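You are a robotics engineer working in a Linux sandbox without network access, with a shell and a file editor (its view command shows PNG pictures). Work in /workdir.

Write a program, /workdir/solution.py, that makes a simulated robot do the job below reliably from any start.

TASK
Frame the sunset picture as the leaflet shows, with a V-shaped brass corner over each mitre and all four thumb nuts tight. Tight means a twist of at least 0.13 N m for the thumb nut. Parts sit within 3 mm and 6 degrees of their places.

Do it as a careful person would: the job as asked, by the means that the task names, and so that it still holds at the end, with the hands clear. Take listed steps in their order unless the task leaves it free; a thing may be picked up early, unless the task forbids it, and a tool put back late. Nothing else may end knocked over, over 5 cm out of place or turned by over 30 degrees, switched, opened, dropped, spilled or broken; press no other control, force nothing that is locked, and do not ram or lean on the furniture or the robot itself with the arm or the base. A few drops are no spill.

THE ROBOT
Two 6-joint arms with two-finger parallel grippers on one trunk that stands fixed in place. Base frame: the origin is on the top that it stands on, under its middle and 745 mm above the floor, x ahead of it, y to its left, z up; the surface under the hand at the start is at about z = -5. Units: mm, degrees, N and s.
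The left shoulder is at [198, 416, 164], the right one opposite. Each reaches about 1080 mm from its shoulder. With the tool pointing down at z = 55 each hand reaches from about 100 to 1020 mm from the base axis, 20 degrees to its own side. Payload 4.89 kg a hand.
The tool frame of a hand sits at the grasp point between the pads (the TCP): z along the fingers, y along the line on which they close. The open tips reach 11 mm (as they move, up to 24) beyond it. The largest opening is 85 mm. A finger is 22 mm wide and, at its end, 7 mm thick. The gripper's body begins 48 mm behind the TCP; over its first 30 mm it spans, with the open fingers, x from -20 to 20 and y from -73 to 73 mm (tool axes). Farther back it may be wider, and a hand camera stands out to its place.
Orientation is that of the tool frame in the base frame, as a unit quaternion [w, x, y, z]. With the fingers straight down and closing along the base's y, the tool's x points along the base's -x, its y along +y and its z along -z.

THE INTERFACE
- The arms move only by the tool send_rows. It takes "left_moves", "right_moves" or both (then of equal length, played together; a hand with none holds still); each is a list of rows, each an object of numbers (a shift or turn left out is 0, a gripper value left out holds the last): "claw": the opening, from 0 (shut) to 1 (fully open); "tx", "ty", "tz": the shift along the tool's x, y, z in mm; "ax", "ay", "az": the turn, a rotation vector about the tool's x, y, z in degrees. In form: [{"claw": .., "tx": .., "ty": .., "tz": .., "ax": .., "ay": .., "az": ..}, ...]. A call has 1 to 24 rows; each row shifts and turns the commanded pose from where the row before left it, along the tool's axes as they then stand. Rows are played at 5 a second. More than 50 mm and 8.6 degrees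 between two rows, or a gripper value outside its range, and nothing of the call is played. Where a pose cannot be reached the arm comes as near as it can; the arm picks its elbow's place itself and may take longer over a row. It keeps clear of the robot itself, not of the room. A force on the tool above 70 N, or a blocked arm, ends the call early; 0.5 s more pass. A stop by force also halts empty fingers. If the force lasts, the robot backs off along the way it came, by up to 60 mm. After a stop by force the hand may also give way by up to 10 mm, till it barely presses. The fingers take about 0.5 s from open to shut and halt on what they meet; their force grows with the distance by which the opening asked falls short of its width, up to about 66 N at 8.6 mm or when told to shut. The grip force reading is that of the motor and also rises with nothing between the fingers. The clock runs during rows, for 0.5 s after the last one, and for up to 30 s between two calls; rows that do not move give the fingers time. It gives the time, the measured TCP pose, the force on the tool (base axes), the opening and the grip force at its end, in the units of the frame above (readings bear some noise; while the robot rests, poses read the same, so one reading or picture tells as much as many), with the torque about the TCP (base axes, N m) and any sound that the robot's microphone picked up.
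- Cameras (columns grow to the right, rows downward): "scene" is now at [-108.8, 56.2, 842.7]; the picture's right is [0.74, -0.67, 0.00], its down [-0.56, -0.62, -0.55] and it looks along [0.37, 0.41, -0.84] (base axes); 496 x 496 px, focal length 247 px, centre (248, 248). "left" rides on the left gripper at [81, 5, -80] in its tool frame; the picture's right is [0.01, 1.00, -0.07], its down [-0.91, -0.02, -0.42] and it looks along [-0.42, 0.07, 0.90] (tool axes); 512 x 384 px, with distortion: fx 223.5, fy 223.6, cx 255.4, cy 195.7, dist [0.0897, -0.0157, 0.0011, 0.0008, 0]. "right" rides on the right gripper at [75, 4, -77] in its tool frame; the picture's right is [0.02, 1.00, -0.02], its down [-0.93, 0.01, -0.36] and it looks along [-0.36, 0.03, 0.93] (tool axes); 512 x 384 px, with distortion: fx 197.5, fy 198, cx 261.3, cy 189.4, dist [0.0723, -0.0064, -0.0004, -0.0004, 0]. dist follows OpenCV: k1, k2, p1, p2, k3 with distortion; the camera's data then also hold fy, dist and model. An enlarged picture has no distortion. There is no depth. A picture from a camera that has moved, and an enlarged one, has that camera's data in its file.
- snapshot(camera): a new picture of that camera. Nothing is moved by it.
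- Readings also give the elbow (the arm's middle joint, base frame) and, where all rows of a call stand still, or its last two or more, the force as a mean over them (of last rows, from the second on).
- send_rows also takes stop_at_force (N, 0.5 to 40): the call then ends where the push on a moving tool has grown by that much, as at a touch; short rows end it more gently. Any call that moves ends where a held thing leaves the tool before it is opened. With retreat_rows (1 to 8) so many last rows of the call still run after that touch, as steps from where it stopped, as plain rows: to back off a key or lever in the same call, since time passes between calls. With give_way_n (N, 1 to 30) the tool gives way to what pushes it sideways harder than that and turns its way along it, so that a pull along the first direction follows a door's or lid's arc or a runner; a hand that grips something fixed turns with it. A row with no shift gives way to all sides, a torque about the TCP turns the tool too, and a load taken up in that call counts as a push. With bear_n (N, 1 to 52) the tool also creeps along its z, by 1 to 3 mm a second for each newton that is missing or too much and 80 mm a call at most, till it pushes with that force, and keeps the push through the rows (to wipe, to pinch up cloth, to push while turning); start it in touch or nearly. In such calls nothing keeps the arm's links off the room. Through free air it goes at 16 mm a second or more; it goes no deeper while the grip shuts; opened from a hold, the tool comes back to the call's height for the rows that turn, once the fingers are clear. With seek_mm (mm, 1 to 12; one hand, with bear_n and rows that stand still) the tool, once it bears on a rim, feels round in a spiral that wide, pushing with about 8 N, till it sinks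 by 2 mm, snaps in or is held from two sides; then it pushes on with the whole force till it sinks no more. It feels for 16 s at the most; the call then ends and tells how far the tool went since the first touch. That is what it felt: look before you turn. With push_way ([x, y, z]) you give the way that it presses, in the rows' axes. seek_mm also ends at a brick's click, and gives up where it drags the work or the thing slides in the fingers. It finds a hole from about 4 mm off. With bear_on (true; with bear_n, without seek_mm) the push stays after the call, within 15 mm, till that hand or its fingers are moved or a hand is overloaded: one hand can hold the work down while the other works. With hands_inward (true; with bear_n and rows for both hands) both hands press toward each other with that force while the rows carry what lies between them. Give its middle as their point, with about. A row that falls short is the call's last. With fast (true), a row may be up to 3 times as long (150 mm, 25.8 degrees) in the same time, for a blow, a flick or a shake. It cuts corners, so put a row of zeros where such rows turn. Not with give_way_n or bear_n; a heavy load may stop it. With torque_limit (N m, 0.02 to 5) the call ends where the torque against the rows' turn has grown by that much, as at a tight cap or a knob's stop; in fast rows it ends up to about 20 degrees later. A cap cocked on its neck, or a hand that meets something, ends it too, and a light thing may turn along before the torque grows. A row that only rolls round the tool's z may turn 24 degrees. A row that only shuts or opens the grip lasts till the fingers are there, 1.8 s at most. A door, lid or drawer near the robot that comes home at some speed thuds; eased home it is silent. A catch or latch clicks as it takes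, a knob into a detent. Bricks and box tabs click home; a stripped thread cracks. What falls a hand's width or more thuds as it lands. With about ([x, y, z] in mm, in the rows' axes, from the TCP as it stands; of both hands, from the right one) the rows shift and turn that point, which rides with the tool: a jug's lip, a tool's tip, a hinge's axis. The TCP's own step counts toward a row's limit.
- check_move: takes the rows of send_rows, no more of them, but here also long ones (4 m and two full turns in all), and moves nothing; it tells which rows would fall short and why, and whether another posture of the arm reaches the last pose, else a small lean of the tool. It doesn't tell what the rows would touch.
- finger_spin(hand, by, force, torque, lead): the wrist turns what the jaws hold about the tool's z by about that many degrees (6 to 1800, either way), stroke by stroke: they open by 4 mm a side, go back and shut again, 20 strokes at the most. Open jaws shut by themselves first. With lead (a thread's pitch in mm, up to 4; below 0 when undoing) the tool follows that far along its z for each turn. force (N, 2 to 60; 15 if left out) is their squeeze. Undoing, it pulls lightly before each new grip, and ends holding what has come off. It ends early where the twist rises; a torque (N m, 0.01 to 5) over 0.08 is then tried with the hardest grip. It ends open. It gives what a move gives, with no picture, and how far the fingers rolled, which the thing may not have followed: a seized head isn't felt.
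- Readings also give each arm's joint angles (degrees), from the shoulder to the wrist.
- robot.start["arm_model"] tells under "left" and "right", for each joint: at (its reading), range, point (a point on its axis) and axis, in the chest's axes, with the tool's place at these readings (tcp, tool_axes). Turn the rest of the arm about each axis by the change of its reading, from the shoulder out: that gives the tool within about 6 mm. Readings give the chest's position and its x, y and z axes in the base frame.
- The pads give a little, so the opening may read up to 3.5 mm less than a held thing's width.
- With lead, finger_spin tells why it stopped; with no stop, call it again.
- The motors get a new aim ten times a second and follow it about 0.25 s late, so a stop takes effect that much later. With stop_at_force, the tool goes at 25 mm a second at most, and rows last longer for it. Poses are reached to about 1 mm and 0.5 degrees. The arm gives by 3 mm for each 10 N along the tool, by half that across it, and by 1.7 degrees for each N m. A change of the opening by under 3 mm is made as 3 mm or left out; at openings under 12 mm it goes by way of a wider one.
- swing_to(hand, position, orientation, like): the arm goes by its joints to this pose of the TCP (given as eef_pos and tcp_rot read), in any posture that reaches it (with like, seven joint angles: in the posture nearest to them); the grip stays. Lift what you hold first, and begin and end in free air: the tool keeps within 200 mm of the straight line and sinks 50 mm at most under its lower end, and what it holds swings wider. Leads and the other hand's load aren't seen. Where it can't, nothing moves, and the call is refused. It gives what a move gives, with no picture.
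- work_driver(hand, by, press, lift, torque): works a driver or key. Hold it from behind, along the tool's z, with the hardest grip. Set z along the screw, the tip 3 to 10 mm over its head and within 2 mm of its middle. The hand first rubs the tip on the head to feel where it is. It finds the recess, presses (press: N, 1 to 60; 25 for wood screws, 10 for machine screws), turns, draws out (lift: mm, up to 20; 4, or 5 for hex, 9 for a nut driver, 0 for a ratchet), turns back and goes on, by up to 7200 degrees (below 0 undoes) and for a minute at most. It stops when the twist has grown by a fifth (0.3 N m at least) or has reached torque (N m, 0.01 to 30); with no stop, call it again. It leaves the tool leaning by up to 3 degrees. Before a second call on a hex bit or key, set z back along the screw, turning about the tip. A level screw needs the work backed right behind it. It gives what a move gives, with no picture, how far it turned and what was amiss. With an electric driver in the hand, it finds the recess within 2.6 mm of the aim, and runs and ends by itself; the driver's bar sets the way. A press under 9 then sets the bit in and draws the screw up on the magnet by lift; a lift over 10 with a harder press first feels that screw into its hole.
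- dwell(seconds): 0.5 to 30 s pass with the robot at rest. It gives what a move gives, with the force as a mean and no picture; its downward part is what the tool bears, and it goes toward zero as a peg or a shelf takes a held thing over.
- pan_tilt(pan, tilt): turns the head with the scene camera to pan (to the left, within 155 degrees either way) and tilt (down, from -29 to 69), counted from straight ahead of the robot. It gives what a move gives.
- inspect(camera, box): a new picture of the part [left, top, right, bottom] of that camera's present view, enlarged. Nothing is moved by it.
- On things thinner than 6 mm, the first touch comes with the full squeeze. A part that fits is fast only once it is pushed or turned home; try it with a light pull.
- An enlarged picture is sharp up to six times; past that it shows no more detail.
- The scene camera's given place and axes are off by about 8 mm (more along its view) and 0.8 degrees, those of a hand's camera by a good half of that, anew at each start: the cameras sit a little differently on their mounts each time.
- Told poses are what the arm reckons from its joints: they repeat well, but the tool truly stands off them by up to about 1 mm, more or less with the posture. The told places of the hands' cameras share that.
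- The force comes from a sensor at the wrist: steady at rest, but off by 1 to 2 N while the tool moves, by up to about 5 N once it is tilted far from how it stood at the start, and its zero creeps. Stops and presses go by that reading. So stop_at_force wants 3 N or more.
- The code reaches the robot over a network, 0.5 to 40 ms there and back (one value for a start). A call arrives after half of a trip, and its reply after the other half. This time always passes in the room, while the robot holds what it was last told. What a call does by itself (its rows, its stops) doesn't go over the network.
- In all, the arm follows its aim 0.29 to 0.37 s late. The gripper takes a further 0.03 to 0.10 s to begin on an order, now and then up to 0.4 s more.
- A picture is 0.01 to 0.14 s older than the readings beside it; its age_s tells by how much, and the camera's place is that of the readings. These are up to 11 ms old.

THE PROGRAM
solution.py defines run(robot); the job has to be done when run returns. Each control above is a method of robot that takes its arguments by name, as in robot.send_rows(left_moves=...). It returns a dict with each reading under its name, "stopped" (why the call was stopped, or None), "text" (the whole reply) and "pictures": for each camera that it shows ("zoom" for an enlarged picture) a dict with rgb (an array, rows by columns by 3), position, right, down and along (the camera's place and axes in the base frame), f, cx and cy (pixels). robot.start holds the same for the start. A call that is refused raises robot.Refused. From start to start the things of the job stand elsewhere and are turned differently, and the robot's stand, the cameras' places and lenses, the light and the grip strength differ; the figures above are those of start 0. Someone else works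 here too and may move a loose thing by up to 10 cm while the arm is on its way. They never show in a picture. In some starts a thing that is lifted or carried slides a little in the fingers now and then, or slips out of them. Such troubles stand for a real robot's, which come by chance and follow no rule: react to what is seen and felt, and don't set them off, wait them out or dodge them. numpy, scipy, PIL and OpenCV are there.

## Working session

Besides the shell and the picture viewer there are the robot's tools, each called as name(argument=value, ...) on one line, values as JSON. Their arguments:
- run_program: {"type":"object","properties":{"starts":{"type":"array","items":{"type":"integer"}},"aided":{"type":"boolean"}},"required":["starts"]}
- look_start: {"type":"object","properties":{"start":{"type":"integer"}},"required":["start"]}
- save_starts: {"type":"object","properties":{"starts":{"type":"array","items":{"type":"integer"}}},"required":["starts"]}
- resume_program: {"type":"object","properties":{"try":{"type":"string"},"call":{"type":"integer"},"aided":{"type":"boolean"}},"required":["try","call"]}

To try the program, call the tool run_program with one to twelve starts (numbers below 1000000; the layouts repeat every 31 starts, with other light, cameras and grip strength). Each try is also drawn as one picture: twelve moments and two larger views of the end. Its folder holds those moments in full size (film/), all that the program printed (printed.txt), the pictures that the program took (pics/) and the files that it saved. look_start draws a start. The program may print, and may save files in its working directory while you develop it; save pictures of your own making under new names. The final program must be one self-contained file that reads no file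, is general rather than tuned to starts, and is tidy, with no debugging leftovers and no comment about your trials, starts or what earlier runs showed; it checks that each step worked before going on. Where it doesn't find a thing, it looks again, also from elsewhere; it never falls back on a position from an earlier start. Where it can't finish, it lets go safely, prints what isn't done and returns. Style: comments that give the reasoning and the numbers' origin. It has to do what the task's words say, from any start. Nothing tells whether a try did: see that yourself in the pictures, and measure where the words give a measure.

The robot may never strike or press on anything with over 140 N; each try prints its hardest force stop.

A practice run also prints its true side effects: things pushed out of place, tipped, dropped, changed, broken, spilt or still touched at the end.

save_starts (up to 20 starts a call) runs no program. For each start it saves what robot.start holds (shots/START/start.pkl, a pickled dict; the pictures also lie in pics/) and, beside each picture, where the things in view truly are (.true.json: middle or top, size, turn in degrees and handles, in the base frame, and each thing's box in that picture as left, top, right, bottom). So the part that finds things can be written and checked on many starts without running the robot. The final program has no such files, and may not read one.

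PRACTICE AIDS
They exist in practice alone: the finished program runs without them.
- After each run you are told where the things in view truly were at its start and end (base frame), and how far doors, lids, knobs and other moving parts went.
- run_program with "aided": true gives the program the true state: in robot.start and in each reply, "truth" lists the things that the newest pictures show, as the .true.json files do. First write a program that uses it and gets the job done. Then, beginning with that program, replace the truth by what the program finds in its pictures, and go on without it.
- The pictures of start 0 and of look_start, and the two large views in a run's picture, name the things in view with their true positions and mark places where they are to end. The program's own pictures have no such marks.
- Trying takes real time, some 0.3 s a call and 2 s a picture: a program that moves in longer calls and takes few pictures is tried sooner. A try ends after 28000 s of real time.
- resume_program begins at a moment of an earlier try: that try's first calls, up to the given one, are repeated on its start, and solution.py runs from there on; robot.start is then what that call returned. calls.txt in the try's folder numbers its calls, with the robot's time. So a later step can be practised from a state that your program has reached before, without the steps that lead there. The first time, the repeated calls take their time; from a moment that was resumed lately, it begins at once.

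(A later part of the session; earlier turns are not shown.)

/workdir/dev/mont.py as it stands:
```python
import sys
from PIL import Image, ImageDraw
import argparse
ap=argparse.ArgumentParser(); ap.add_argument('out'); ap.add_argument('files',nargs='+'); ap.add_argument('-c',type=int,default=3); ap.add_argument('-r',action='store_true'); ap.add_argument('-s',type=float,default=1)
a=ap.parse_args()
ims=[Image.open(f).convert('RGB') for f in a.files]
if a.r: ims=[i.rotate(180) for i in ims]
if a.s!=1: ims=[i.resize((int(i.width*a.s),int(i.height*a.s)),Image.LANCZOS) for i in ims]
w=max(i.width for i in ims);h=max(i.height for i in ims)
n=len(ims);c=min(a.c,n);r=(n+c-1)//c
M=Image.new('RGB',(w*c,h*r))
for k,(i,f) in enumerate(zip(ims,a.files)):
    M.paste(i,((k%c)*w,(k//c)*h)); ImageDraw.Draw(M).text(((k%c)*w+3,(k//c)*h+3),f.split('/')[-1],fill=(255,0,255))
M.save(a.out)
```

```bash
cd /workdir && cat src/f_find.py
```

```text
# ---------------------------------------------------------------------------------------------------------------------
# Finding things. Pictures are laid on a level plane at the height of a thing's top, and its shape is slid over that.

def best_first(items):
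    return sorted(items, key=lambda item: -item[0])


def sample(picture, image, points):
    """An image's values at points (a two-dimensional array of them), and where these are in view."""
    pixels, depth = picture.project(points)
    seen = (pixels >= 0).all(-1) & (pixels <= picture.size - 1).all(-1) & (depth > 20)
    return picture.colours(pixels, image), seen & (picture.colours(pixels, picture.clear) > 0)


def ground_grid(frame, xs, ys):
    """Points of a grid in a frame's x-y plane: rows go along y, columns along x."""
    return apply(frame, np.stack([*np.meshgrid(xs, ys), np.zeros((len(ys), len(xs)))], -1))


class Map:
    """Per-picture images merged on a level grid. Near and steep views count most; what no picture shows is zero.

    With `around` (mm) each value is taken against its surroundings and kept within 1, so faint shapes count too."""

    def __init__(self, pictures, images, frame, half, step, around=None):
        self.frame, self.step = frame, step
        self.xs, self.ys = (np.arange(-h, h + 0.1, step) for h in half)
        self.points = ground_grid(frame, self.xs, self.ys)
        total = weights = np.zeros(self.points.shape[:2])
        for picture, image in zip(pictures, images):
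            values, seen = sample(picture, image, self.points)
            if around:
                mean, share = (cv2.GaussianBlur(np.float32(a), (0, 0), around / step) for a in (values * seen, seen))
                values = np.clip(values - mean / np.maximum(share, 1e-3), -1, 1)
            ray = picture.place - self.points
            weight = seen * (1000 * ray[..., 2] / np.sum(ray * ray, -1)) ** 4
            total, weights = total + weight * values, weights + weight
        self.seen = weights > 0
        self.values = np.float32(total / np.maximum(weights, 1e-12))

    def at(self, points):
        cells = np.float32((apply(inverse(self.frame), points)[None, :, :2] - [self.xs[0], self.ys[0]]) / self.step)
        return cv2.remap(self.values, cells[..., 0], cells[..., 1], cv2.INTER_LINEAR)[0]

    def slide(self, plus, minus, yaws, least):
        """(score, pose) of a pattern's best places: the mean under its `plus` less that under its `minus` points."""
        size = int(np.linalg.norm(np.r_[plus, minus][:, :2], axis=1).max() / self.step) + 2
        best, turns = np.full(self.values.shape, -np.inf, np.float32), np.zeros(self.values.shape)
        for yaw in yaws:
            kernel = np.zeros((2 * size + 1,) * 2, np.float32)
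            for points, sign in ((plus, 1), (minus, -1)):
                columns, rows = (np.round(apply(turn('z', yaw), points)[:, :2] / self.step).astype(int) + size).T
                np.add.at(kernel, (rows, columns), sign / max(len(points), 1))
            scores = cv2.filter2D(self.values, -1, kernel, borderType=cv2.BORDER_CONSTANT)
            turns[scores > best] = yaw
            best = np.maximum(best, scores)
        peaks = np.argwhere((best == maximum_filter(best, 1 + 2 * int(8 / self.step))) & (best > least))
        return best_first((float(best[i, j]), self.frame @ lying(self.xs[j], self.ys[i], 0, turns[i, j]))
                          for i, j in peaks)


def best_supported(pictures, outline, poses):
    """(support, pose) for the one of these poses at which the pictures' edges run best along an outline; 1 is perfect.

    The edges are grouped by the way they face, and the weakest group counts extra: a rail's short ends then tell as
    much as its long sides do, and the end of a bar does not pass for a nut."""
    points = np.array([apply(pose, outline.points) for pose in poses])
    ahead = np.array([apply(pose, outline.points + outline.along) for pose in poses])
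    total = weights = np.zeros(points.shape[:2])
    for picture in pictures:
        grain, seen = sample(picture, picture.grain, points)
        step = picture.project(ahead)[0] - picture.project(points)[0]
        (x, y), weight = np.moveaxis(unit(step), -1, 0), seen * np.sum(step * step, -1)
        total = total + weight * (grain[..., 0] * (y * y - x * x) - 2 * grain[..., 1] * x * y)
        weights = weights + weight
    support = total / (weights + 0.005)
    facing = [outline.outward @ way > 0.7 for way in np.r_[np.eye(3), -np.eye(3)]]
    groups = [support[:, group].mean(1) for group in facing if group.any()]
    marks = (2 * np.mean(groups, 0) + np.min(groups, 0)) / 3
    return max(marks.max(), 0), poses[marks.argmax()]


SEARCH_STEPS = np.diag([2, 1, 1, 1.5, 1.5, 0.7])  # shifts and turns; each moves a part's edges by about a pixel
LEVEL_STEPS, TIPPING_STEPS = SEARCH_STEPS[[1, 5, 0, 1, 5, 0]], SEARCH_STEPS[[4, 3, 5, 1, 0, 2, 4, 3, 1, 0]]


def climb(pictures, outline, pose, steps, count):
    """(support, pose) after searching along one step (a shift or turn) after the other, `count` times either way."""
    for step in steps:
        support, pose = best_supported(pictures, outline, [pose @ motion(k * step) for k in range(-count, count + 1)])
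    return support, pose


# The leaflet tells where the wall is and which way the kit is laid out.

def leaflet_place(cell, pictures):
    """The leaflet's rough pose: its foot is a step from mat to paper, bright in all colours, with drawings behind."""
    lights = [cv2.blur(np.log(picture.rgb.min(2) + 10), (2, 2)) for picture in pictures]
    along = np.arange(-190, 191, 5.0)
    foot = np.c_[0 * along, along, 0 * along]
    beyond = np.r_[foot[:12] - [0, 100, 0], foot[-12:] + [0, 100, 0]]  # the mat's own edge would go on there
    places = []
    for picture, light in zip(pictures, lights):
        ground = Map([picture], [light], shift(650, 250, cell.table), (450, 900), 5)
        seen = cv2.erode(np.uint8(ground.seen), np.ones((5, 5)))
        ground.values = seen * np.clip((np.roll(ground.values, -1, 1) - np.roll(ground.values, 1, 1)) / 0.2, -1, 1)
        places += ground.slide(foot, np.r_[beyond, foot - [25, 0, 0]], np.arange(-50, 51, 2.0), 0.25)[:12]
    # The bottom row shows the finished frame twice, dark on white, 104 mm to either side of the middle.
    board = ground_grid(np.eye(4), np.arange(-27.5, 85, 5.0), np.arange(-300, 301, 5.0))
    up, aside = board[..., 0], board[..., 1]
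    board = np.where(up[..., None] > 0, apply(turn('y', -LEAFLET_SLOPE), board), board)
    drawn = (np.abs(np.abs(aside) - 104) < 45) & (np.abs(up - 45) < 28)
    pattern = np.where(up < 0, 0.5, 1.0 - drawn)
    marks = []
    for _, pose in places:
        samples = [sample(picture, light, apply(pose, board)) for picture, light in zip(pictures, lights)]
        for slip in range(-18, 19, 2):
            within, expected = np.roll(np.abs(aside) < 195, slip, 0), np.roll(pattern, slip, 0)
            agreement = area = 0
            for values, seen in samples:
                a, b = values[seen & within], expected[seen & within]
                if len(a) > 300 and b.std() > 0.2:
                    agreement += len(a) * np.mean((a - a.mean()) * (b - b.mean())) / (a.std() + 0.05) / b.std()
                    area += len(a)
            marks.append((agreement / max(area, within.sum()), pose @ shift(y=5.0 * slip)))
    if not marks or best_first(marks)[0][0] < 0.3:  # look-alikes reach 0.27
        raise Trouble('the leaflet is not in sight')
    log('leaflet', best_first(marks)[0][0], P(best_first(marks)[0][1]))
    return best_first(marks)[0][1]


def measure_leaflet(cell, pictures, margin):
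    """Fits its foot and sloping sides in a survey's pictures, and reckons it `margin` nearer and wider than that."""
    pose = leaflet_place(cell, pictures)
    sides = polygon([(250, -210), (0, -210), (0, 210), (250, 210)], spacing=5)  # from outside: the print has edges too
    sides = sides[sides.points[:, 0] < 249].moved(turn('y', -LEAFLET_SLOPE))

    def outline_at(numbers):
        return sides.scaled(numbers[3]).moved(pose @ lying(*numbers[:2], 0, numbers[2]))

    numbers, share = fit_edges(pictures[:-1], outline_at, [0, 0, 0, 1], [4, 10, 1.5, 0.04], (14, 8, 4), tolerance=4)
    log('leaflet', P(pose @ lying(*numbers[:2], 0, numbers[2])), 210 * numbers[3], share)
    margin += 10 * (share < 0.6)
    cell.leaflet = pose @ lying(numbers[0] - margin, numbers[1], 0, numbers[2])
    cell.leaflet_half = 210 * numbers[3] + 3 + margin


# The parts are told by their colour against the mat's, because the white balance differs from picture to picture.

# A tone is lightness, warmth (red against blue) and green (against both), as logarithms. For each material: the ranges
# measured on it, widened, and the weights of the three by which it stands out from what it lies on.
TONES = {'board': (((-1.2, 0.5), (0.15, 0.9), (-0.14, 0.14)), (0, 14, 0)),
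         'pine': (((-1.2, 0.6), (0.15, 1.5), (-0.14, 0.4)), (0, 14, 0)),
         'walnut': (((-1.3, 0.25), (0.1, 0.7), (-0.14, 0.02)), (0, 20, -20)),
         'brass': (((-1.2, 1.5), (0.5, 2.5), (0.09, 0.8)), (0, 0, 80)),
         'black': (((-1.6, -0.12), (-0.1, 0.2), (-0.08, 0.08)), (-16, 0, 0)),
         'cream': (((0.1, 1.0), (0.1, 0.4), (-0.05, 0.1)), (14, 0, 0)),
         'paper': (((0.15, 2.0), (-0.05, 0.45), (-0.08, 0.1)), (14, 0, 0)),
         'glass': (((0.25, 2.0), (-0.1, 0.1), (-0.1, 0.1)), (10, 0, 0))}  # in a picture of the tint alone
GLARE = ((0.4, 2.0), (0.0, 2.5), (0.0, 0.8))  # brass turns white where it mirrors a lamp
DULL = ((-1.6, -0.35), (0.1, 1.1), (-0.1, 0.08))  # a tipped rail's faces lack the sheen of a level one's
MAT = ((-0.5, 0.3), (-0.15, 0.1), (-0.05, 0.05))
KIT = (-230.0, 60.0, 380.0, 680.0)  # the area that is searched, from the leaflet's foot: its middle and half sizes
# For each kind: its material, half the width of its face, the turns to try, and the height of its origin. Those that
# are easier to tell come first.
LOOKS = {'panel': ('board', 14, np.arange(0, 180, 3.0), PANEL[2]), 'rack': ('pine', 10, np.arange(0, 180, 4.0), 0),
         'mount': ('cream', 12, np.arange(0, 180, 3.0), 11), 'spacer': ('black', 6, np.arange(0, 180, 3.0), 11),
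         **dict.fromkeys(RAIL_HALF, ('walnut', 13, np.arange(0, 360, 4.0), 0)),
         'corner': ('brass', 8, np.arange(0, 360, 8.0), 12), 'nut': ('brass', 7, np.arange(0, 180, 20.0), 0),
         'picture': ('paper', 8, np.arange(0, 180, 3.0), 0), 'pane': ('glass', 8, np.arange(0, 180, 3.0), 0)}


def tones_of(cell, picture):
    """Each pixel's tone less the mat's. The mat is the bluest of what lies before the leaflet and is not dark."""
    red, green, blue = np.moveaxis(np.log(picture.rgb + 6), -1, 0)
    tones = np.dstack([(red + green + blue) / 3, red - blue, green - (red + blue) / 2])
    ground = ground_grid(cell.leaflet, np.arange(-420, -20, 6.0), np.arange(-450, 600, 6.0))
    values, seen = sample(picture, tones, ground)
    values = values[seen] if seen.sum() > 100 else tones.reshape(-1, 3)
    values = values[values[:, 0] >= np.percentile(values[:, 0], 70) - 0.6]
    return tones - np.median(values[values[:, 1] <= np.percentile(values[:, 1], 30)], axis=0)


def likeness(tones, ranges):
    """From 1 where a pixel's tone is within the ranges to 0 where it is well outside of them."""
    low, high = np.transpose(ranges)
    return np.float32(np.clip(1 - np.max(np.maximum(low - tones, tones - high) / [0.2, 0.1, 0.04], axis=2), 0, 1))


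def brassiness(tones):
    return np.maximum(likeness(tones, TONES['brass'][0]), likeness(tones, GLARE))


def show_tint(cell, picture):
    """Makes it a grey picture of the pane's faint blue-green tint. Wood and card are green only in proportion to their
    warmth; the yellow sky is not, so it is masked."""
    sky = np.r_[np.array(SHEET) - BAR['mount'] - 12, THICKNESS['picture']] * cell.scale
    picture.hidden.append(apply(cell.panel.pose, box_corners(-sky, sky)))
    tint = cv2.GaussianBlur(np.float32(tones_of(cell, picture) @ [0, -1.25, 10]), (0, 0), 1)
    picture.rgb = np.dstack([80 * np.exp(np.clip(tint, -0.5, 0.8))] * 3)
    return picture


def search_area(cell, height, near):
    if near is None:
        frame, half = cell.leaflet @ shift(*KIT[:2]), KIT[2:]
    else:
        frame, half = shift(*near[:2]), (280, 280)  # a part's own size and the 100 mm that someone may move it by
    frame[2, 3] = cell.table + height
    return frame, half


def bare_mat(cell, pictures, near, step):
    images = [likeness(tones_of(cell, picture), MAT) for picture in pictures]
    return Map(pictures, images, *search_area(cell, 0, near), step)


def look_alikes(cell, kind):
    """The bodies of known things that could pass for a stray part of this kind. The panel's margins pass for rails."""
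    kinds = {name for name in LOOKS if LOOKS[name][0] in (LOOKS[kind][0], 'pine')}
    things = cell.loose(*kinds - {kind}) + cell.seated(*kinds)
    things += [Part(name, cell.panel.pose @ seat @ shift(z=-8), cell.scale)
               for name in RAIL_HALF if kind in RAIL_HALF for seat, in seats_of(name, cell.scale)]
    return [body for thing in things for body in thing.bodies()]


def candidates(cell, pictures, kind, near=None):
    """(mark, pose) of the places whose shape, colour and edges fit this kind of part; the mark goes up to 1. A part
    that is astray may lie on the mat, on a rest or the panel, on the sheets, or on the pins or a rail."""
    material, width, yaws, under = LOOKS[kind]
    ranges, weights = TONES[material]
    tones = [tones_of(cell, picture) for picture in pictures]
    marked = [np.float32(tone @ weights) for tone in tones]
    alike = [likeness(tone, ranges) for tone in tones]
    if material == 'brass':
        marked = [mark + 12 * np.maximum(tone[..., 0] - GLARE[0][0], 0) for mark, tone in zip(marked, tones)]
        alike = [brassiness(tone) for tone in tones]
    looks, rough = [(shape_of(kind)[0], under, np.eye(4))], []
    if kind in cell.astray:
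        looks = list(itertools.product([shape_of(kind)[0], *fallen_outlines(kind)], (0, 12, 27, 38), [np.eye(4)]))
        if kind in THICKNESS and near is not None:  # a sheet may slope from the studs down to the mat
            slopes = [turn('z', way) @ turn('x', 12) @ turn('z', -way) for way in range(0, 360, 45)]
            looks += [(shape_of(kind)[0], 22, slope) for slope in slopes]
        if material == 'walnut':
            alike = [np.maximum(like, likeness(tone, DULL)) for like, tone in zip(alike, tones)]
        alike = [like * np.float32(0.15 + 0.85 * picture.open_view(look_alikes(cell, kind), 1))
                 for like, picture in zip(alike, pictures)]
    for outline, under, slope in looks:
        outline = outline.scaled(cell.scale)
        outline, edges = outline[outline.wall[:, 2] <= 0], outline[outline.wall[:, 2] < 0]
        top = edges.points[0, 2]
        frame, half = search_area(cell, under * cell.scale + top, near)
        shapes = Map(pictures, marked, frame @ slope, half, 2, around=8)
        colours = Map(pictures, alike, frame @ slope, half, 2)
        inner = np.concatenate([edges.points - depth * edges.outward for depth in (3, 6)])
        outer = np.concatenate([edges.points + out * edges.outward for out in (3, 6)])
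        face = edges.points - width * edges.outward
        places = []
        for score, pose in shapes.slide(inner, outer, yaws, 0.4)[:300]:
            score *= colours.at(apply(pose, face)).mean() * (cell.leaflet_distance(pose[:3, 3]) > -12) / 2
            if under > 20 and cell.panel.distance(apply(pose, face), axes=2).min() > 0:  # little else is so high
                score *= 0.6
            if kind in RAIL_HALF:  # where the wood goes on beyond an end, it is a piece of something longer
                beyond = np.array([(RAIL_HALF[kind] * cell.scale + x, 6, 0) for x in range(-6, 30, 4)])
                score *= 1 - 0.7 * max(colours.at(apply(pose, beyond * [end, 1, 1])).min() for end in (-1, 1))
            places.append((score, pose @ shift(z=-top), outline[::2]))
        rough += best_first(places)[:40]
    found = []
    for score, pose, outline in rough:
        support, pose = climb(pictures, outline, pose, TIPPING_STEPS if kind in THICKNESS else LEVEL_STEPS, 4)
        found.append((score * support * trust(cell, kind, pose), pose))
    return best_first(found)


def trust(cell, kind, pose):
    """Halved each time that a closer look did not bear this place out."""
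    kinds, reach = (RAIL_HALF, 35) if kind in RAIL_HALF else ([kind], 20)
    return 0.5 ** sum(name in kinds and np.linalg.norm(place - pose[:2, 3]) < reach for name, place in cell.mistaken)


def detect(cell, pictures, kind, near=None):
    """(mark, part) of the loose parts of this kind that the pictures show, the likeliest first. Two things cannot lie
    in one place, so a rail counts as long or as short, whichever fits better; only a stray part may lie on another."""
    rivals = RAIL_HALF if kind in RAIL_HALF.keys() - cell.astray else [kind]
    known, most = [cell.panel, *cell.loose(*itertools.takewhile(lambda name: name not in rivals, LOOKS))], 0.2
    if kind in cell.astray:
        known, most = cell.seated(kind), 0.5
    found = []
    marks = [(mark * (1 if name == kind or near is None else 0.75), pose, name)  # a close look expects its own kind
             for name in rivals for mark, pose in candidates(cell, pictures, name, near)]
    for mark, pose, name in best_first(marks):
        if mark < 0.06:
            break
        part = Part(name, pose, cell.scale)
        face = apply(pose, part.outline.points - 5 * part.outline.outward)
        if all(np.mean(other.distance(face, axes=2) < 2) < most for other in known):
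            known.append(part)
            found += [(mark, part)] * (name == kind)
            log('   seen', name, P(pose), mark) if len(found) < 6 and name == kind else None
    return found


def picture_candidates(cell, pictures, near=None):
    """(mark, pose) of what may be the upright picture: a block of wood as long as the rack, with a sheet's edges above.

    The sheet hides a different part of the rack in each picture, so these are searched one by one."""
    s = cell.scale
    frame, half = search_area(cell, RACK[2] * s, near)

    def strip(xs, ys):
        return np.array([(side * x, y, 0) for x in xs for y in ys for side in (-1, 1)]) * s

    wood = strip(range(2, 46, 4), (-4, 0, 4))
    bare = np.r_[strip(range(56, 80, 4), (-4, 0, 4)), strip(range(2, 46, 8), (-30,))]
    blocks = []
    for picture in pictures:
        warm = np.float32(np.clip(tones_of(cell, picture)[..., 1] / 0.3 - 0.5, 0, 1))
        blocks += Map([picture], [warm], frame, half, 3).slide(wood, bare, range(0, 360, 5), 0.5)[:50]
    outline = polygon(rectangle(*SHEET), THICKNESS['picture'] / 2, spacing=8).scaled(s)
    outline = outline[outline.points[:, 1] > (25 - SHEET[1]) * s]
    upright = shift(z=(SLOT_FLOOR - RACK[2] + SHEET[1]) * s) @ turn('x', 90)
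    slots = [lying(x, y, 0, yaw) @ upright for x in range(-16, 17, 8) for y in range(-10, 65, 4) for yaw in (-3, 0, 3)]
    found = []
    for score, block in blocks:
        if cell.leaflet_distance(block[:3, 3]) > 20:
            pose = best_supported(pictures, outline, [block @ slot for slot in slots])[1]
            support, pose = climb(pictures, outline, pose, np.diag([5, 0, 0.3, 0, 0.2, 0])[::2], 9)  # along the slot
            local = inverse(cell.leaflet) @ pose  # the panel's edge, or a bar of the mount's rest, can look the same
            likely = box_distance(local[:3, 3], *RACK_ZONE) < 0 and abs(local[0, 0]) > 0.9
            taken = cell.left.source  # once it has been held, a sheet in any other slot can only be the pane
            if taken is None or abs((inverse(taken) @ pose)[2, 3]) < SLOT_GAP / 2:
                found.append((score * support * trust(cell, 'picture', pose) * (1 if likely else 0.5), pose))
    return best_first(found)
```

```bash
cd /workdir/runs/061_start450/pics && python3 ../../../dev/mont.py ../../../dev/m.png 1113_right.png 1116_right.png 1117_zoom.png 1155_right.png 1158_right.png 1159_zoom.png 1191_left.png 1195_left.png 1196_zoom.png 1237_right.png 1240_right.png 1241_zoom.png -c 3 -s 0.8
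```

```text
(no output)
```

View /workdir/dev/m.png

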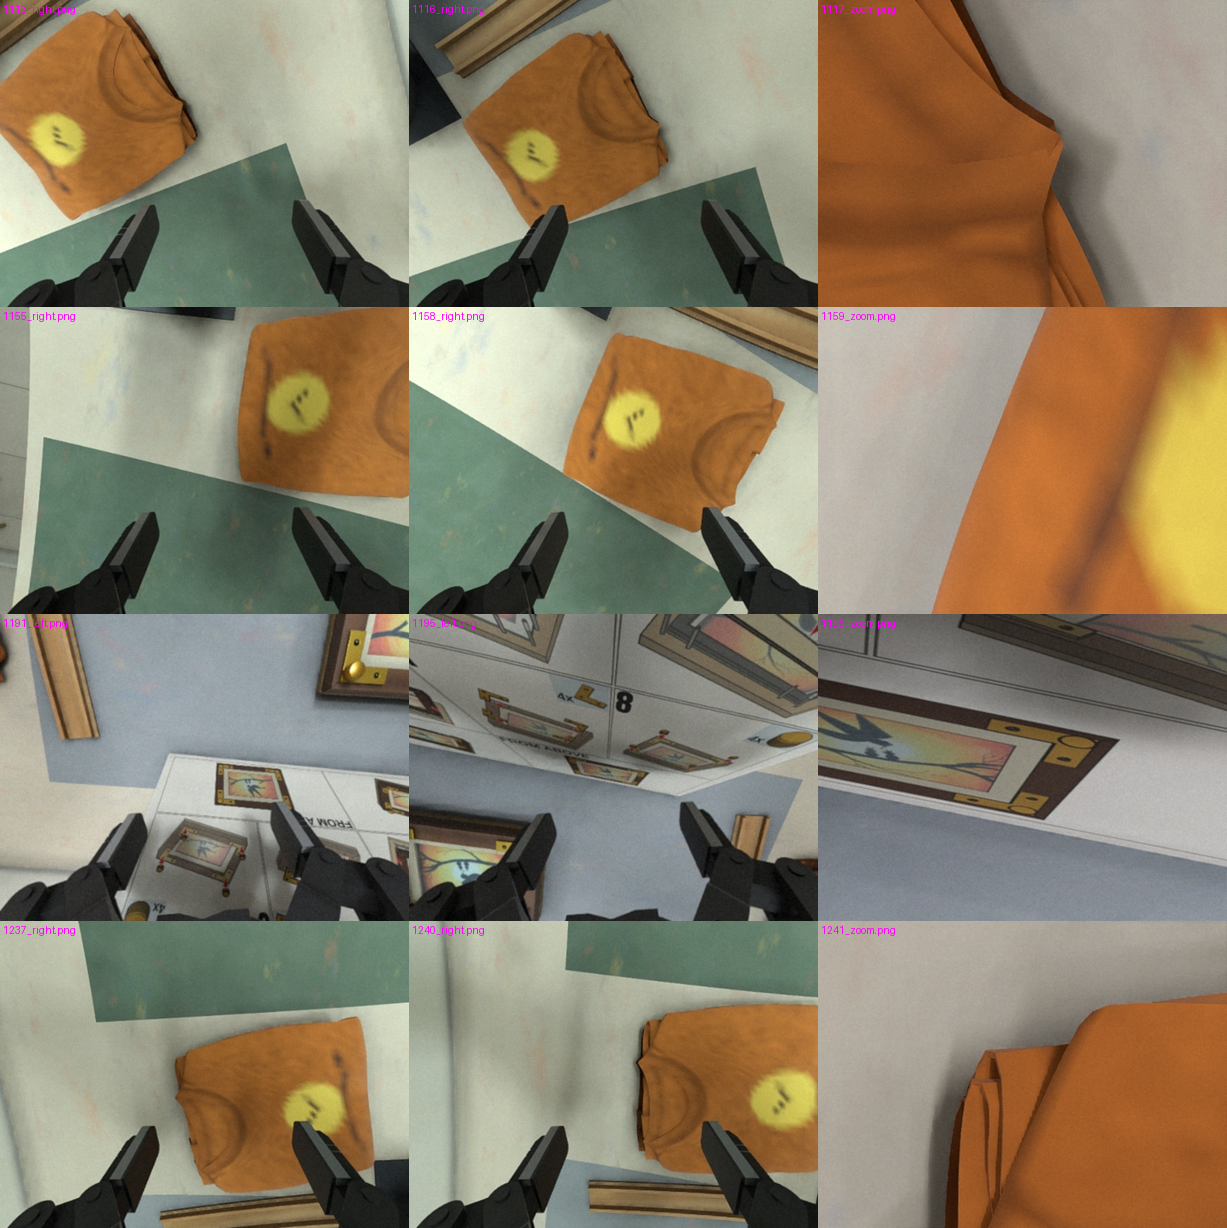

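```bash
cd /workdir/runs/061_start450/pics && python3 ../../../dev/mont.py ../../../dev/m.png 1201_left.png 1209_right.png 1212_right.png 1215_right.png 1220_left.png 1223_left.png 1226_scene.png 1249_right.png 1252_right.png 1255_right.png 1261_left.png 1264_left.png -c 3 -s 0.85
```

```text
(no output)
```

View /workdir/dev/m.png

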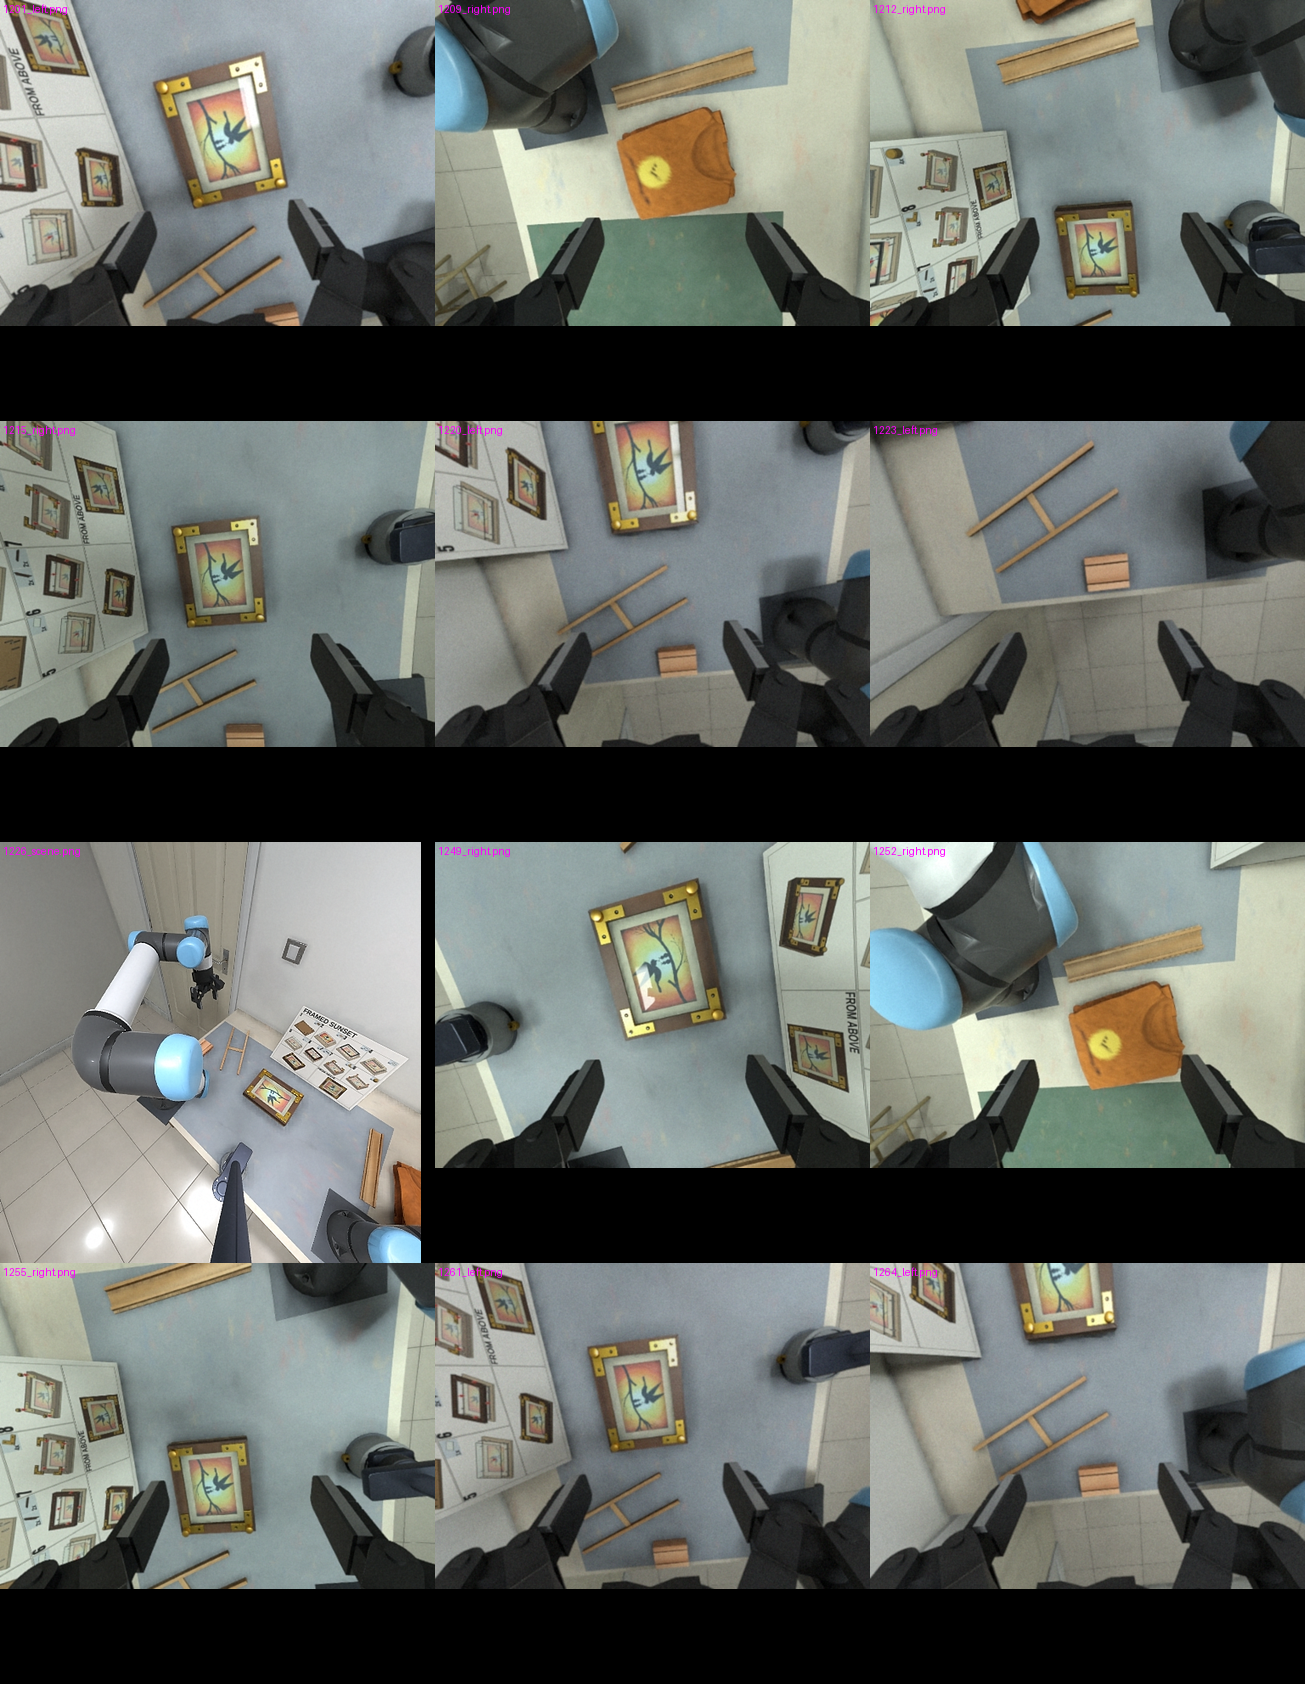

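```bash
cd /workdir && cat dev/off.py | head -60; sed -n 1,110p src/c_camera.py
```

```text
# offline helpers: from dev.off import *
import sys,os,pickle,glob,json
exec(''.join(open(f).read() for f in sorted(glob.glob('/workdir/src/[a-y]_*.py'))))
exec(open('/workdir/dev/devlib.py').read())
from PIL import Image,ImageDraw
def draw(picture,outline=None,points=None,k=1,col=(255,0,255)):
    im=np.clip(picture.rgb,0,255).astype(np.uint8).copy()
    if k!=1: im=cv2.resize(im,None,fx=k,fy=k,interpolation=cv2.INTER_CUBIC)
    for pts,c in ((outline.points if outline is not None else None,col),(points,(0,255,0))):
        if pts is None: continue
        px,d=picture.project(np.asarray(pts,float))
        for p in px[d>5]: cv2.circle(im,tuple(np.round(((p+.5)*k-.5)*8).astype(int)),4,c,-1,cv2.LINE_AA,3)
    return im
def sheet(ims,out='/workdir/dev/m.png',c=3):
    h=max(i.shape[0] for i in ims);w=max(i.shape[1] for i in ims);r=(len(ims)+c-1)//c
    M=np.zeros((h*r,w*min(c,len(ims)),3),np.uint8)
    for k,i in enumerate(ims): M[k//c*h:k//c*h+i.shape[0],k%c*w:k%c*w+i.shape[1]]=i if i.ndim==3 else i[...,None]
    Image.fromarray(M).save(out)
def rectify(picture,frame,xr,yr,step=0.5):
    xs,ys=np.meshgrid(np.arange(*xr,step),np.arange(*yr,step)[::-1])
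    px,d=picture.project(apply(frame,np.stack([xs,ys,0*xs],-1)))
    im=picture.colours(px); im[(px<0).any(-1)|(px>picture.size-1).any(-1)]=0
    return np.clip(im,0,255).astype(np.uint8)

# ---------------------------------------------------------------------------------------------------------------------
# Pictures

def told_pose(data):
    u, _, vt = np.linalg.svd(np.array([data['right'], data['down'], data['along']], float).T)
    pose = shift(*data['position'])
    pose[:3, :3] = u @ vt
    return pose


class Picture:
    """A picture with its camera. `hidden` lists convex bodies (corner points, base frame) that stand in the way."""

    def __init__(self, data, error=np.zeros(6), hidden=()):
        self.rgb = np.asarray(data['rgb'], np.float32)
        self.told = told_pose(data)
        self.pose = self.told @ motion(error)
        self.focal = np.array([data['f'], data.get('fy', data['f'])])
        self.centre = np.array([data['cx'], data['cy']]) - 0.5  # the told centre counts from the pixels' corners
        self.distortion = np.array(data.get('dist', np.zeros(5)), float)
        self.size = np.array(self.rgb.shape[1::-1])
        self.hidden = list(hidden)

    @property
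    def place(self):
        return self.pose[:3, 3]

    def clear(self):
        return self.open_view(margin=1).astype(np.float32)

    def grain(self):
        """Which way the edges run: a vector at twice the angle of their normal, of length 1 where one is clear."""
        gy, gx = np.gradient(np.log(cv2.GaussianBlur(self.rgb, (0, 0), 0.8) + 20), axis=(0, 1))
        field = np.dstack([(gx * gx - gy * gy).sum(2), (2 * gx * gy).sum(2)])
        return cv2.GaussianBlur(field / ((gx * gx + gy * gy).sum(2) + 0.02 ** 2)[..., None], (0, 0), 1.2)

    def project(self, points, pose=None):
        """Pixel places and depths of points. What lies behind or far beside the camera lands outside the picture."""
        local = apply(inverse(self.pose if pose is None else pose), points)
        depth = local[..., 2]
        x, y = local[..., 0] / np.maximum(depth, 1e-3), local[..., 1] / np.maximum(depth, 1e-3)
        r2 = np.minimum(x * x + y * y, 3.0)  # the lens formula folds back far outside the picture
        k1, k2, p1, p2, k3 = self.distortion
        gain = 1 + r2 * (k1 + r2 * (k2 + r2 * k3))
        xy = np.stack([x * gain + 2 * p1 * np.clip(x * y, -3, 3) + p2 * (r2 + 2 * np.minimum(x * x, 3)),
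                       y * gain + 2 * p2 * np.clip(x * y, -3, 3) + p1 * (r2 + 2 * np.minimum(y * y, 3))], -1)
        return np.clip(xy * self.focal + self.centre, -2e4, 2e4), depth

    def colours(self, pixels, image=None):
        pixels = pixels.astype(np.float32)
        return cv2.remap(self.rgb if image is None else image, pixels[..., 0], pixels[..., 1], cv2.INTER_LINEAR,
                         borderMode=cv2.BORDER_REPLICATE)

    def open_view(self, more=(), margin=3):
        """A mask of the pixels that no known body covers."""
        mask = np.ones(self.rgb.shape[:2], np.uint8)
        for body in [*self.hidden, *more]:
            pairs = np.array(list(itertools.combinations(body, 2)))
            points = (pairs[:, :1] + np.linspace(0, 1, 7)[:, None] * (pairs[:, 1:] - pairs[:, :1])).reshape(-1, 3)
            pixels, depth = self.project(points)
            if (depth > 5).sum() > 2:
                cv2.fillConvexPoly(mask, cv2.convexHull(np.round(pixels[depth > 5]).astype(np.int32)), 0)
        return cv2.erode(mask, np.ones((2 * margin + 1,) * 2, np.uint8), borderValue=0)


def gripper_bodies(tool, opening):
    """The fingers and their links as boxes, a little larger than they show in the hand's own pictures."""
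    half, tip = opening / 2, tip_reach(opening)
    bodies = [box_corners((-40, -45, -140), (40, 45, -62))]
    for side in (-1, 1):
        bodies.append(box_corners((-12.5, side * (half - 1), tip - 42), (12.5, side * (half + 15), tip + 1)))
        bodies.append(np.r_[box_corners((-21, side * (half - 1), tip - 52), (21, side * (half + 34), tip - 32)),
                            box_corners((-21, side * 5, -80), (21, side * 76, -62))])
    return [apply(tool, body) for body in bodies]


# ---------------------------------------------------------------------------------------------------------------------
# Fitting a part's outline to the edges in pictures

class Outline:
    """Points on a part's edges, each with the edge's direction, the way out of the face, and the wall below it."""

    def __init__(self, points=(), along=(), outward=(), wall=None):
        self.points, self.along, self.outward = (np.reshape(a, (-1, 3)).astype(float) for a in (points, along, outward))
        self.wall = np.zeros_like(self.points) + (0 if wall is None else wall)

    def columns(self):
        return self.points, self.along, self.outward, self.wall

    def __add__(self, other):
        return Outline(*(np.r_[a, b] for a, b in zip(self.columns(), other.columns())))

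    def __getitem__(self, which):
        return Outline(*(column[which] for column in self.columns()))

    def moved(self, pose):
        return Outline(apply(pose, self.points), *(column @ pose[:3, :3].T for column in self.columns()[1:]))

    def solid(self):
        """With the walls' lower edges too: where a wall shows, that edge is the one against the background."""
        walled = self[self.wall.any(1)]
        return self + Outline(walled.points + walled.wall, walled.along, walled.outward, -walled.wall)

    def scaled(self, scale, swell=0.0):
        return Outline(self.points * scale + swell * self.outward, self.along, self.outward, self.wall * scale)
```

```bash
cd /workdir && cat src/k_fallen.py
```

```text
# ---------------------------------------------------------------------------------------------------------------------
# Parts that have fallen, or lie where they cannot be taken, are brought to a clear place and turned right side up.

LEANING, ON_SIDE, OVERTURNED, ON_BACK = 49, 90, 180, 270  # rolls about x; a rail leans on its lip or lies on its back
LEANING_WIDTH = 33.7  # of the rail's 26 x 22 mm section at that roll
NUT_LEANS = (50, -30)  # of the tool, before and after it turns a nut; any farther, the camera would touch the mat


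def upright_tool(frame, height, opening):
    """The tool pointing down a frame's z axis, with its tips at this height."""
    return frame @ shift(z=height + tip_reach(opening)) @ DOWN


def nut_tool(height, lean):
    """The tool's pose for turning a nut of this height. The pads take it with their lower corner, to clear the mat."""
    return upright_tool(lying(0, 0, height / 2, -90) @ turn('y', lean) @ shift(x=-4), -3, 2 * NUT_RADIUS)


def clear_spot(cell, arm, part, grip):
    """A bare place on the mat for a part, with room for the leaning hand that may have to turn it over there."""
    half = part.boxes[..., :2].max((0, 1)) - part.boxes[..., :2].mean((0, 1)) + (20, 35)
    needed, tools = ground_grid(np.eye(4), *(np.arange(-h, h, 5) for h in half)).reshape(-1, 3), [grip]
    if part.kind in RAIL_HALF:
        needed = np.r_[needed, ground_grid(np.eye(4), np.arange(-30, 31, 5), np.arange(-160, -40, 5)).reshape(-1, 3)]
        tools += [upright_tool(shift(z=20) @ turn('x', 60), 0, 0)]
    elif part.kind == 'nut':
        tools += [nut_tool(NUT_HEIGHT, lean) for lean in NUT_LEANS]
    pictures = cell.view(arm, part.centre, 420) + cell.view(arm, apply(cell.leaflet, [*KIT[:2], 0]), 420)
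    mat = bare_mat(cell, pictures, None, 5)
    mat.values[part.distance(mat.points, axes=2) < 8] = 0.8
    for other in {cell.panel, *cell.parts} - {part}:
        mat.values[other.distance(mat.points, axes=2) < 8] = -3
    mat.values -= np.float32(np.linalg.norm(mat.points - cell.panel.centre, axis=2) / 2e4)  # best near the frame
    spots = [spot for yaw in range(0, 360, 15) for spot in mat.slide(needed, NOTHING, [yaw], 0.7)[:12]]
    for _, spot in best_first(spots):
        if (cell.ease(arm, [spot @ tool for tool in tools]) > 12
                and min(hand_room(cell, part, spot @ tool, 30, cell.table) for tool in tools) > 5):
            log('spot', P(spot), _)
            return spot
    raise Trouble(f'there is no clear place for the {part.kind}')


def rough_grips(cell, part):
    """(mark, arm, grip, opening) for a part whose pose is only roughly known: wide, and down to what it lies on. A
    leaning rail is 8 mm wider than a standing one, and may be seen 7 mm off."""
    places, spare, grips = [np.eye(4)], (18, 10), []
    if part.kind in RAIL_HALF:
        places, spare = [shift(x * RAIL_HALF[part.kind], 0, -14 * part.scale) for x in (0, -0.4, 0.4)], (28, 16)
    for arm, lean, place in itertools.product(cell.arms, (0, 15, 30), places):
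        for grip, _ in grips_of(part, lean):
            tool = part.pose @ place @ grip
            ease = cell.ease(arm, [tool, shift(z=60) @ tool])
            cost = max(12 - ease, 0) + lean / 3 + abs((place @ grip)[0, 3]) / 10 + 2 * (arm is not cell.working)
            for more in spare if ease > 0 else ():
                room = hand_room(cell, part, tool, grip_width(part) + more, part.pose[2, 3])
                grips.append((min(room, 4) + (more - spare[0] - cost) / 10, arm, place @ grip, grip_width(part) + more))
    return best_first(grips)


def drag(cell, part, way):
    """Draws a part along, pressing on its top: the pads grip better than the mat does. False if it is out of reach."""
    top = apply(part.pose, np.r_[part.boxes[0].mean(0)[:2], part.boxes[0, 1, 2]])
    start = lying(*top + way / 8, np.degrees(np.arctan2(way[1], way[0])))
    arm, tools = fingertips(cell, [start, shift(*way) @ start], (90, 270))
    if tools:
        log('shove', way)
        cell.travel(arm, shift(z=40) @ tools[0], opening=0)
        arm.lower(shift(z=-25) @ tools[0], force=3)
        arm.play([shift(*share * way - [0, 0, 1]) @ arm.aim for share in np.linspace(0, 1, 9)], stop_at_force=20)
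        arm.rise(45)
        part.pose = shift(*way) @ part.pose
    return bool(tools)


def clear_of_base(cell, part):
    """Draws a part away from a base that overhangs its edge, where no hand gets down. True if it did."""
    spoke = nearest_spoke(cell, apply(part.pose, part.outline.points))
    return np.linalg.norm(spoke) < BULGE + 15 and drag(cell, part, np.r_[30 * unit(spoke), 0])


def shove(cell, part):
    """Draws a part away from what keeps the fingers off it."""
    def room(way):
        points = apply(shift(*way) @ part.pose, part.hull()[part.hull()[:, 2] > 0])
        distances = [other.distance(points) for other in (cell.panel, *cell.parts) if other is not part]
        return np.min(distances, 0).clip(None, 25).mean()

    ways = [apply(turn('z', angle + 10 * cell.attempt), [30, 0, 0]) for angle in range(0, 360, 30)]
    if not any(drag(cell, part, way) for way in sorted(ways, key=lambda way: -room(way / 3) - room(way))):
        raise cell.forget(part, 'is out of reach')


def straddle(cell, arm, tool, opening, width, deeper):
    """Lowers the fingers on either side of a part, so much deeper than this pose unless they touch what it lies on.
    They then back off by what they will advance in shutting."""
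    cell.travel(arm, shift(z=50) @ tool, opening)
    if arm.lower(shift(z=-deeper) @ tool, force=3, step=4):
        arm.line(shift(z=0.7 + tip_reach(width) - tip_reach(opening)) @ arm.aim)


def set_down(cell, arm, part, pose):
    """Lowers the held part through this pose till it touches, and draws the opened fingers off it."""
    cell.travel(arm, shift(z=25) @ pose @ arm.hold)
    arm.lower(shift(z=-80) @ arm.aim, force=3)
    arm.held, part.pose = None, lying(*pose[:2, 3], cell.table, yaw_of(pose))
    cell.parts.insert(0, part)
    arm.grip(max(arm.opening + 4, 13))
    arm.grip(arm.opening + 4)
    arm.line(arm.aim @ shift(z=-30), 5)
    arm.rise(40)


def fetch(cell, part):
    """Brings a part to a clear place on the mat, or first draws it clear of what is in the fingers' way."""
    if cell.attempt % 2 == 0 and clear_of_base(cell, part):
        return None
    grips = rough_grips(cell, part)
    log('fetch', part.kind, grips and grips[0][0])
    least = (-3, -0.5)[cell.attempt % 2]  # a tight grip is tried every other time
    if not grips or grips[0][0] < least or part.kind in BAR:
        return shove(cell, part)
    _, arm, grip, opening = grips[0]
    spot = clear_spot(cell, arm, part, grip)
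    straddle(cell, arm, part.pose @ grip, opening, grip_width(part), 22)  # its height is known to about 17 mm
    arm.grip(0)
    log('straddle', part.kind, arm.opening / part.scale, apply(arm.pose, [0, 0, tip_reach(arm.opening)])[2] - cell.table)
    if not 11.5 * part.scale < arm.opening < 1.4 * grip_width(part):  # a rail's foot will do, but not a bar of a rest
        if apply(arm.pose, [0, 0, tip_reach(arm.opening)])[2] < cell.table + 10:
            raise cell.forget(part, 'was not between the fingers')
        let_go(cell, arm)  # they have landed on something beside it
        return shove(cell, part)
    lowest = lying(*part.pose[:2, 3], cell.table, yaw_of(part.pose))  # it is carried as if it had reached to the table
    take_up(cell, arm, part, arm.opening, lowest)
    cell.spot = spot
    set_down(cell, arm, part, spot)


def solids_of(part):
    """Convex bodies (their corner points) that make up a nut, or a rail's foot and top."""
    if part.kind == 'nut':
        rings = ((0, NUT_RADIUS - 0.4), DOME[::-1], (NUT_HEIGHT - 0.3, 3))
        return [part.scale * np.concatenate([circle(0, 0, z, radius, count=20).points for z, radius in rings])]
    return [part.scale * np.array([(end * (RAIL_HALF[part.kind] - RAIL_OUT + y), y, z)
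                                   for end in (-1, 1) for y in (inner, RAIL_OUT) for z in (low, RAIL_HEIGHT)])
            for inner, low in ((RAIL_OUT - RAIL_FOOT, 0), (-RAIL_IN, RAIL_HEIGHT - RAIL_LIP))]


def resting(part, roll):
    """The pose of a part that is rolled about its x axis, from the point of the table under its middle."""
    _, y, z = apply(turn('x', roll), np.concatenate(solids_of(part))).T
    return shift(0, -(y.min() + y.max()) / 2, -z.min()) @ turn('x', roll)


def how_it_lies(cell, arm, part):
    """(roll, place) at which a part best covers its shape in pictures: from two sides for a rail, from above for a nut.

    The ends of a nut on its side look alike, so it is taken to lie as a turn on the clear place leaves it. If it was
    the other way round, it gets right side up in three turns instead of one."""
    pictures, nut, solids = [], part.kind == 'nut', solids_of(part)
    along = yaw_of(cell.spot if nut else part.pose)
    sides = [[(yaw, 40), (yaw + 180, -10), (yaw, 28), (yaw + 180, 2)] for yaw in (along + 90, along - 90)]
    for directions in [None] if nut else sides:
        seen = cell.view(arm, part.centre, 220, directions) or cell.view(arm, part.centre, 220)
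        pictures += [cell.enlarge(arm, picture, part.bodies(), 20) for picture in seen]
    tones = [tones_of(cell, picture) for picture in pictures]
    images = [picture.clear * (brassiness(tone) - 0.5 if nut else 0.5 - likeness(tone, MAT))
              for tone, picture in zip(tones, pictures)]

    def cover(pose):
        masks = [np.zeros(image.shape, np.uint8) for image in images]
        for (picture, mask), solid in itertools.product(zip(pictures, masks), solids):
            cv2.fillConvexPoly(mask, cv2.convexHull(np.int32(8 * picture.project(apply(pose, solid))[0])), 1, shift=3)
        return sum(image[mask > 0].sum() for image, mask in zip(images, masks))

    fits = []
    for roll, yaw in ([(0, 0), (OVERTURNED, 0), (ON_SIDE, -45), (ON_SIDE, 45)] if nut
                      else itertools.product((0, LEANING, OVERTURNED, ON_BACK), (0, 180))):
        place, rest = lying(*part.centre[:2], cell.table, along + yaw), resting(part, roll)
        for step in np.kron([[3], [1], [0.3]], np.diag([1, 1, 0, 0, 0, 4 if nut else 0.5])[[1, 0, 5]]):
            poses = [place @ motion(k * step) for k in range(-3, 4)]
            mark, place = best_first((cover(pose @ rest), pose) for pose in poses)[0]
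        fits.append((mark, roll, place))
    log('lies', [(roll, round(yaw_of(place)), round(float(mark))) for mark, roll, place in best_first(fits)[:3]])
    _, roll, place = best_first(fits)[0]
    if nut and roll != ON_SIDE:
        part.pose = place = lying(*place[:3, 3], along)
        roll = OVERTURNED * any(shows_bore(picture, part) for picture in pictures)
    return roll, place


def turning_moves(cell, part, roll):
    """The width by which a part at this roll is taken, and the ways to turn it on: (tool from its place, new pose)."""
    s = part.scale
    if part.kind == 'nut':  # nearly a quarter turn; it tips the rest of the way
        tool = nut_tool((2 * NUT_RADIUS if roll == ON_SIDE else NUT_HEIGHT) * s, NUT_LEANS[0])
        return 2 * NUT_RADIUS * s, [(tool, cell.spot @ resting(part, roll + NUT_LEANS[1] - NUT_LEANS[0]))]
    if roll == LEANING:
        # Held by its two outermost edges and turned upright, it has a finger 9 mm under its foot. So it is stood on the
        # pane, its middle 11 mm from a free edge and the finger outside the panel. It stands from -2 to 7 degrees.
        seats = [turns[0] for kind in RAIL_HALF for turns in cell.free_seats(kind)]
        return LEANING_WIDTH * s, [
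            (upright_tool(lying(end * 52 * s, 0, 0, flip), 1, LEANING_WIDTH * s),
             cell.panel.pose @ seat @ lying(0, -14 * s, (RAIL_HEIGHT - RAIL_LIP) * s, 90 * end) @ turn('x', 2))
            for seat in seats for end in (-1, 1) for flip in (0, 180)]
    # Held by the flange that stands up, it is set on its edge, 7 degrees past its balance, and falls on from there.
    aside, width, new_roll = (7, RAIL_LIP, 329) if roll == ON_BACK else (-7, RAIL_FOOT, 236)
    return width * s, [(upright_tool(lying(0, aside * s, 0, flip), 16 * s, width), cell.spot @ resting(part, new_roll))
                       for flip in (0, 180)]


def set_right(cell, part):
    """True if a part lies right side up on the clear place. If not, it is brought one step nearer to that."""
    if cell.spot is None or np.linalg.norm((part.pose - cell.spot)[:2, 3]) > 50:
        fetch(cell, part)
        return False
    if part.kind == 'corner':  # its two faces are alike
        return True
    roll, place = how_it_lies(cell, cell.working, part)
    part.pose = place @ resting(part, 0)
    if not roll:
        return True
    if roll == LEANING:
        find_panel_again(cell, cell.working)
    (width, moves), options = turning_moves(cell, part, roll), []
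    for arm, (tool, pose) in itertools.product(cell.arms, moves):
        grip = inverse(resting(part, roll)) @ tool
        ease = min(min(cell.ease(arm, [end, shift(z=50) @ end], apply(inverse(grip), part.hull())),
                       4 * hand_room(cell, part, end, width + 8, cell.table)) for end in (place @ tool, pose @ grip))
        options.append((min(ease, 12), arm, tool, grip, pose))
    ease, arm, tool, grip, pose = best_first(options)[0]
    log('turn', roll, arm.name, ease)
    if ease > 0:
        cell.change_to(arm)
        straddle(cell, arm, place @ tool, width + 12, width, 4 * (roll == LEANING))
        take_up(cell, arm, part, width, place @ resting(part, roll))
        set_down(cell, arm, part, pose)
    else:
        fetch(cell, part)
    return False
```

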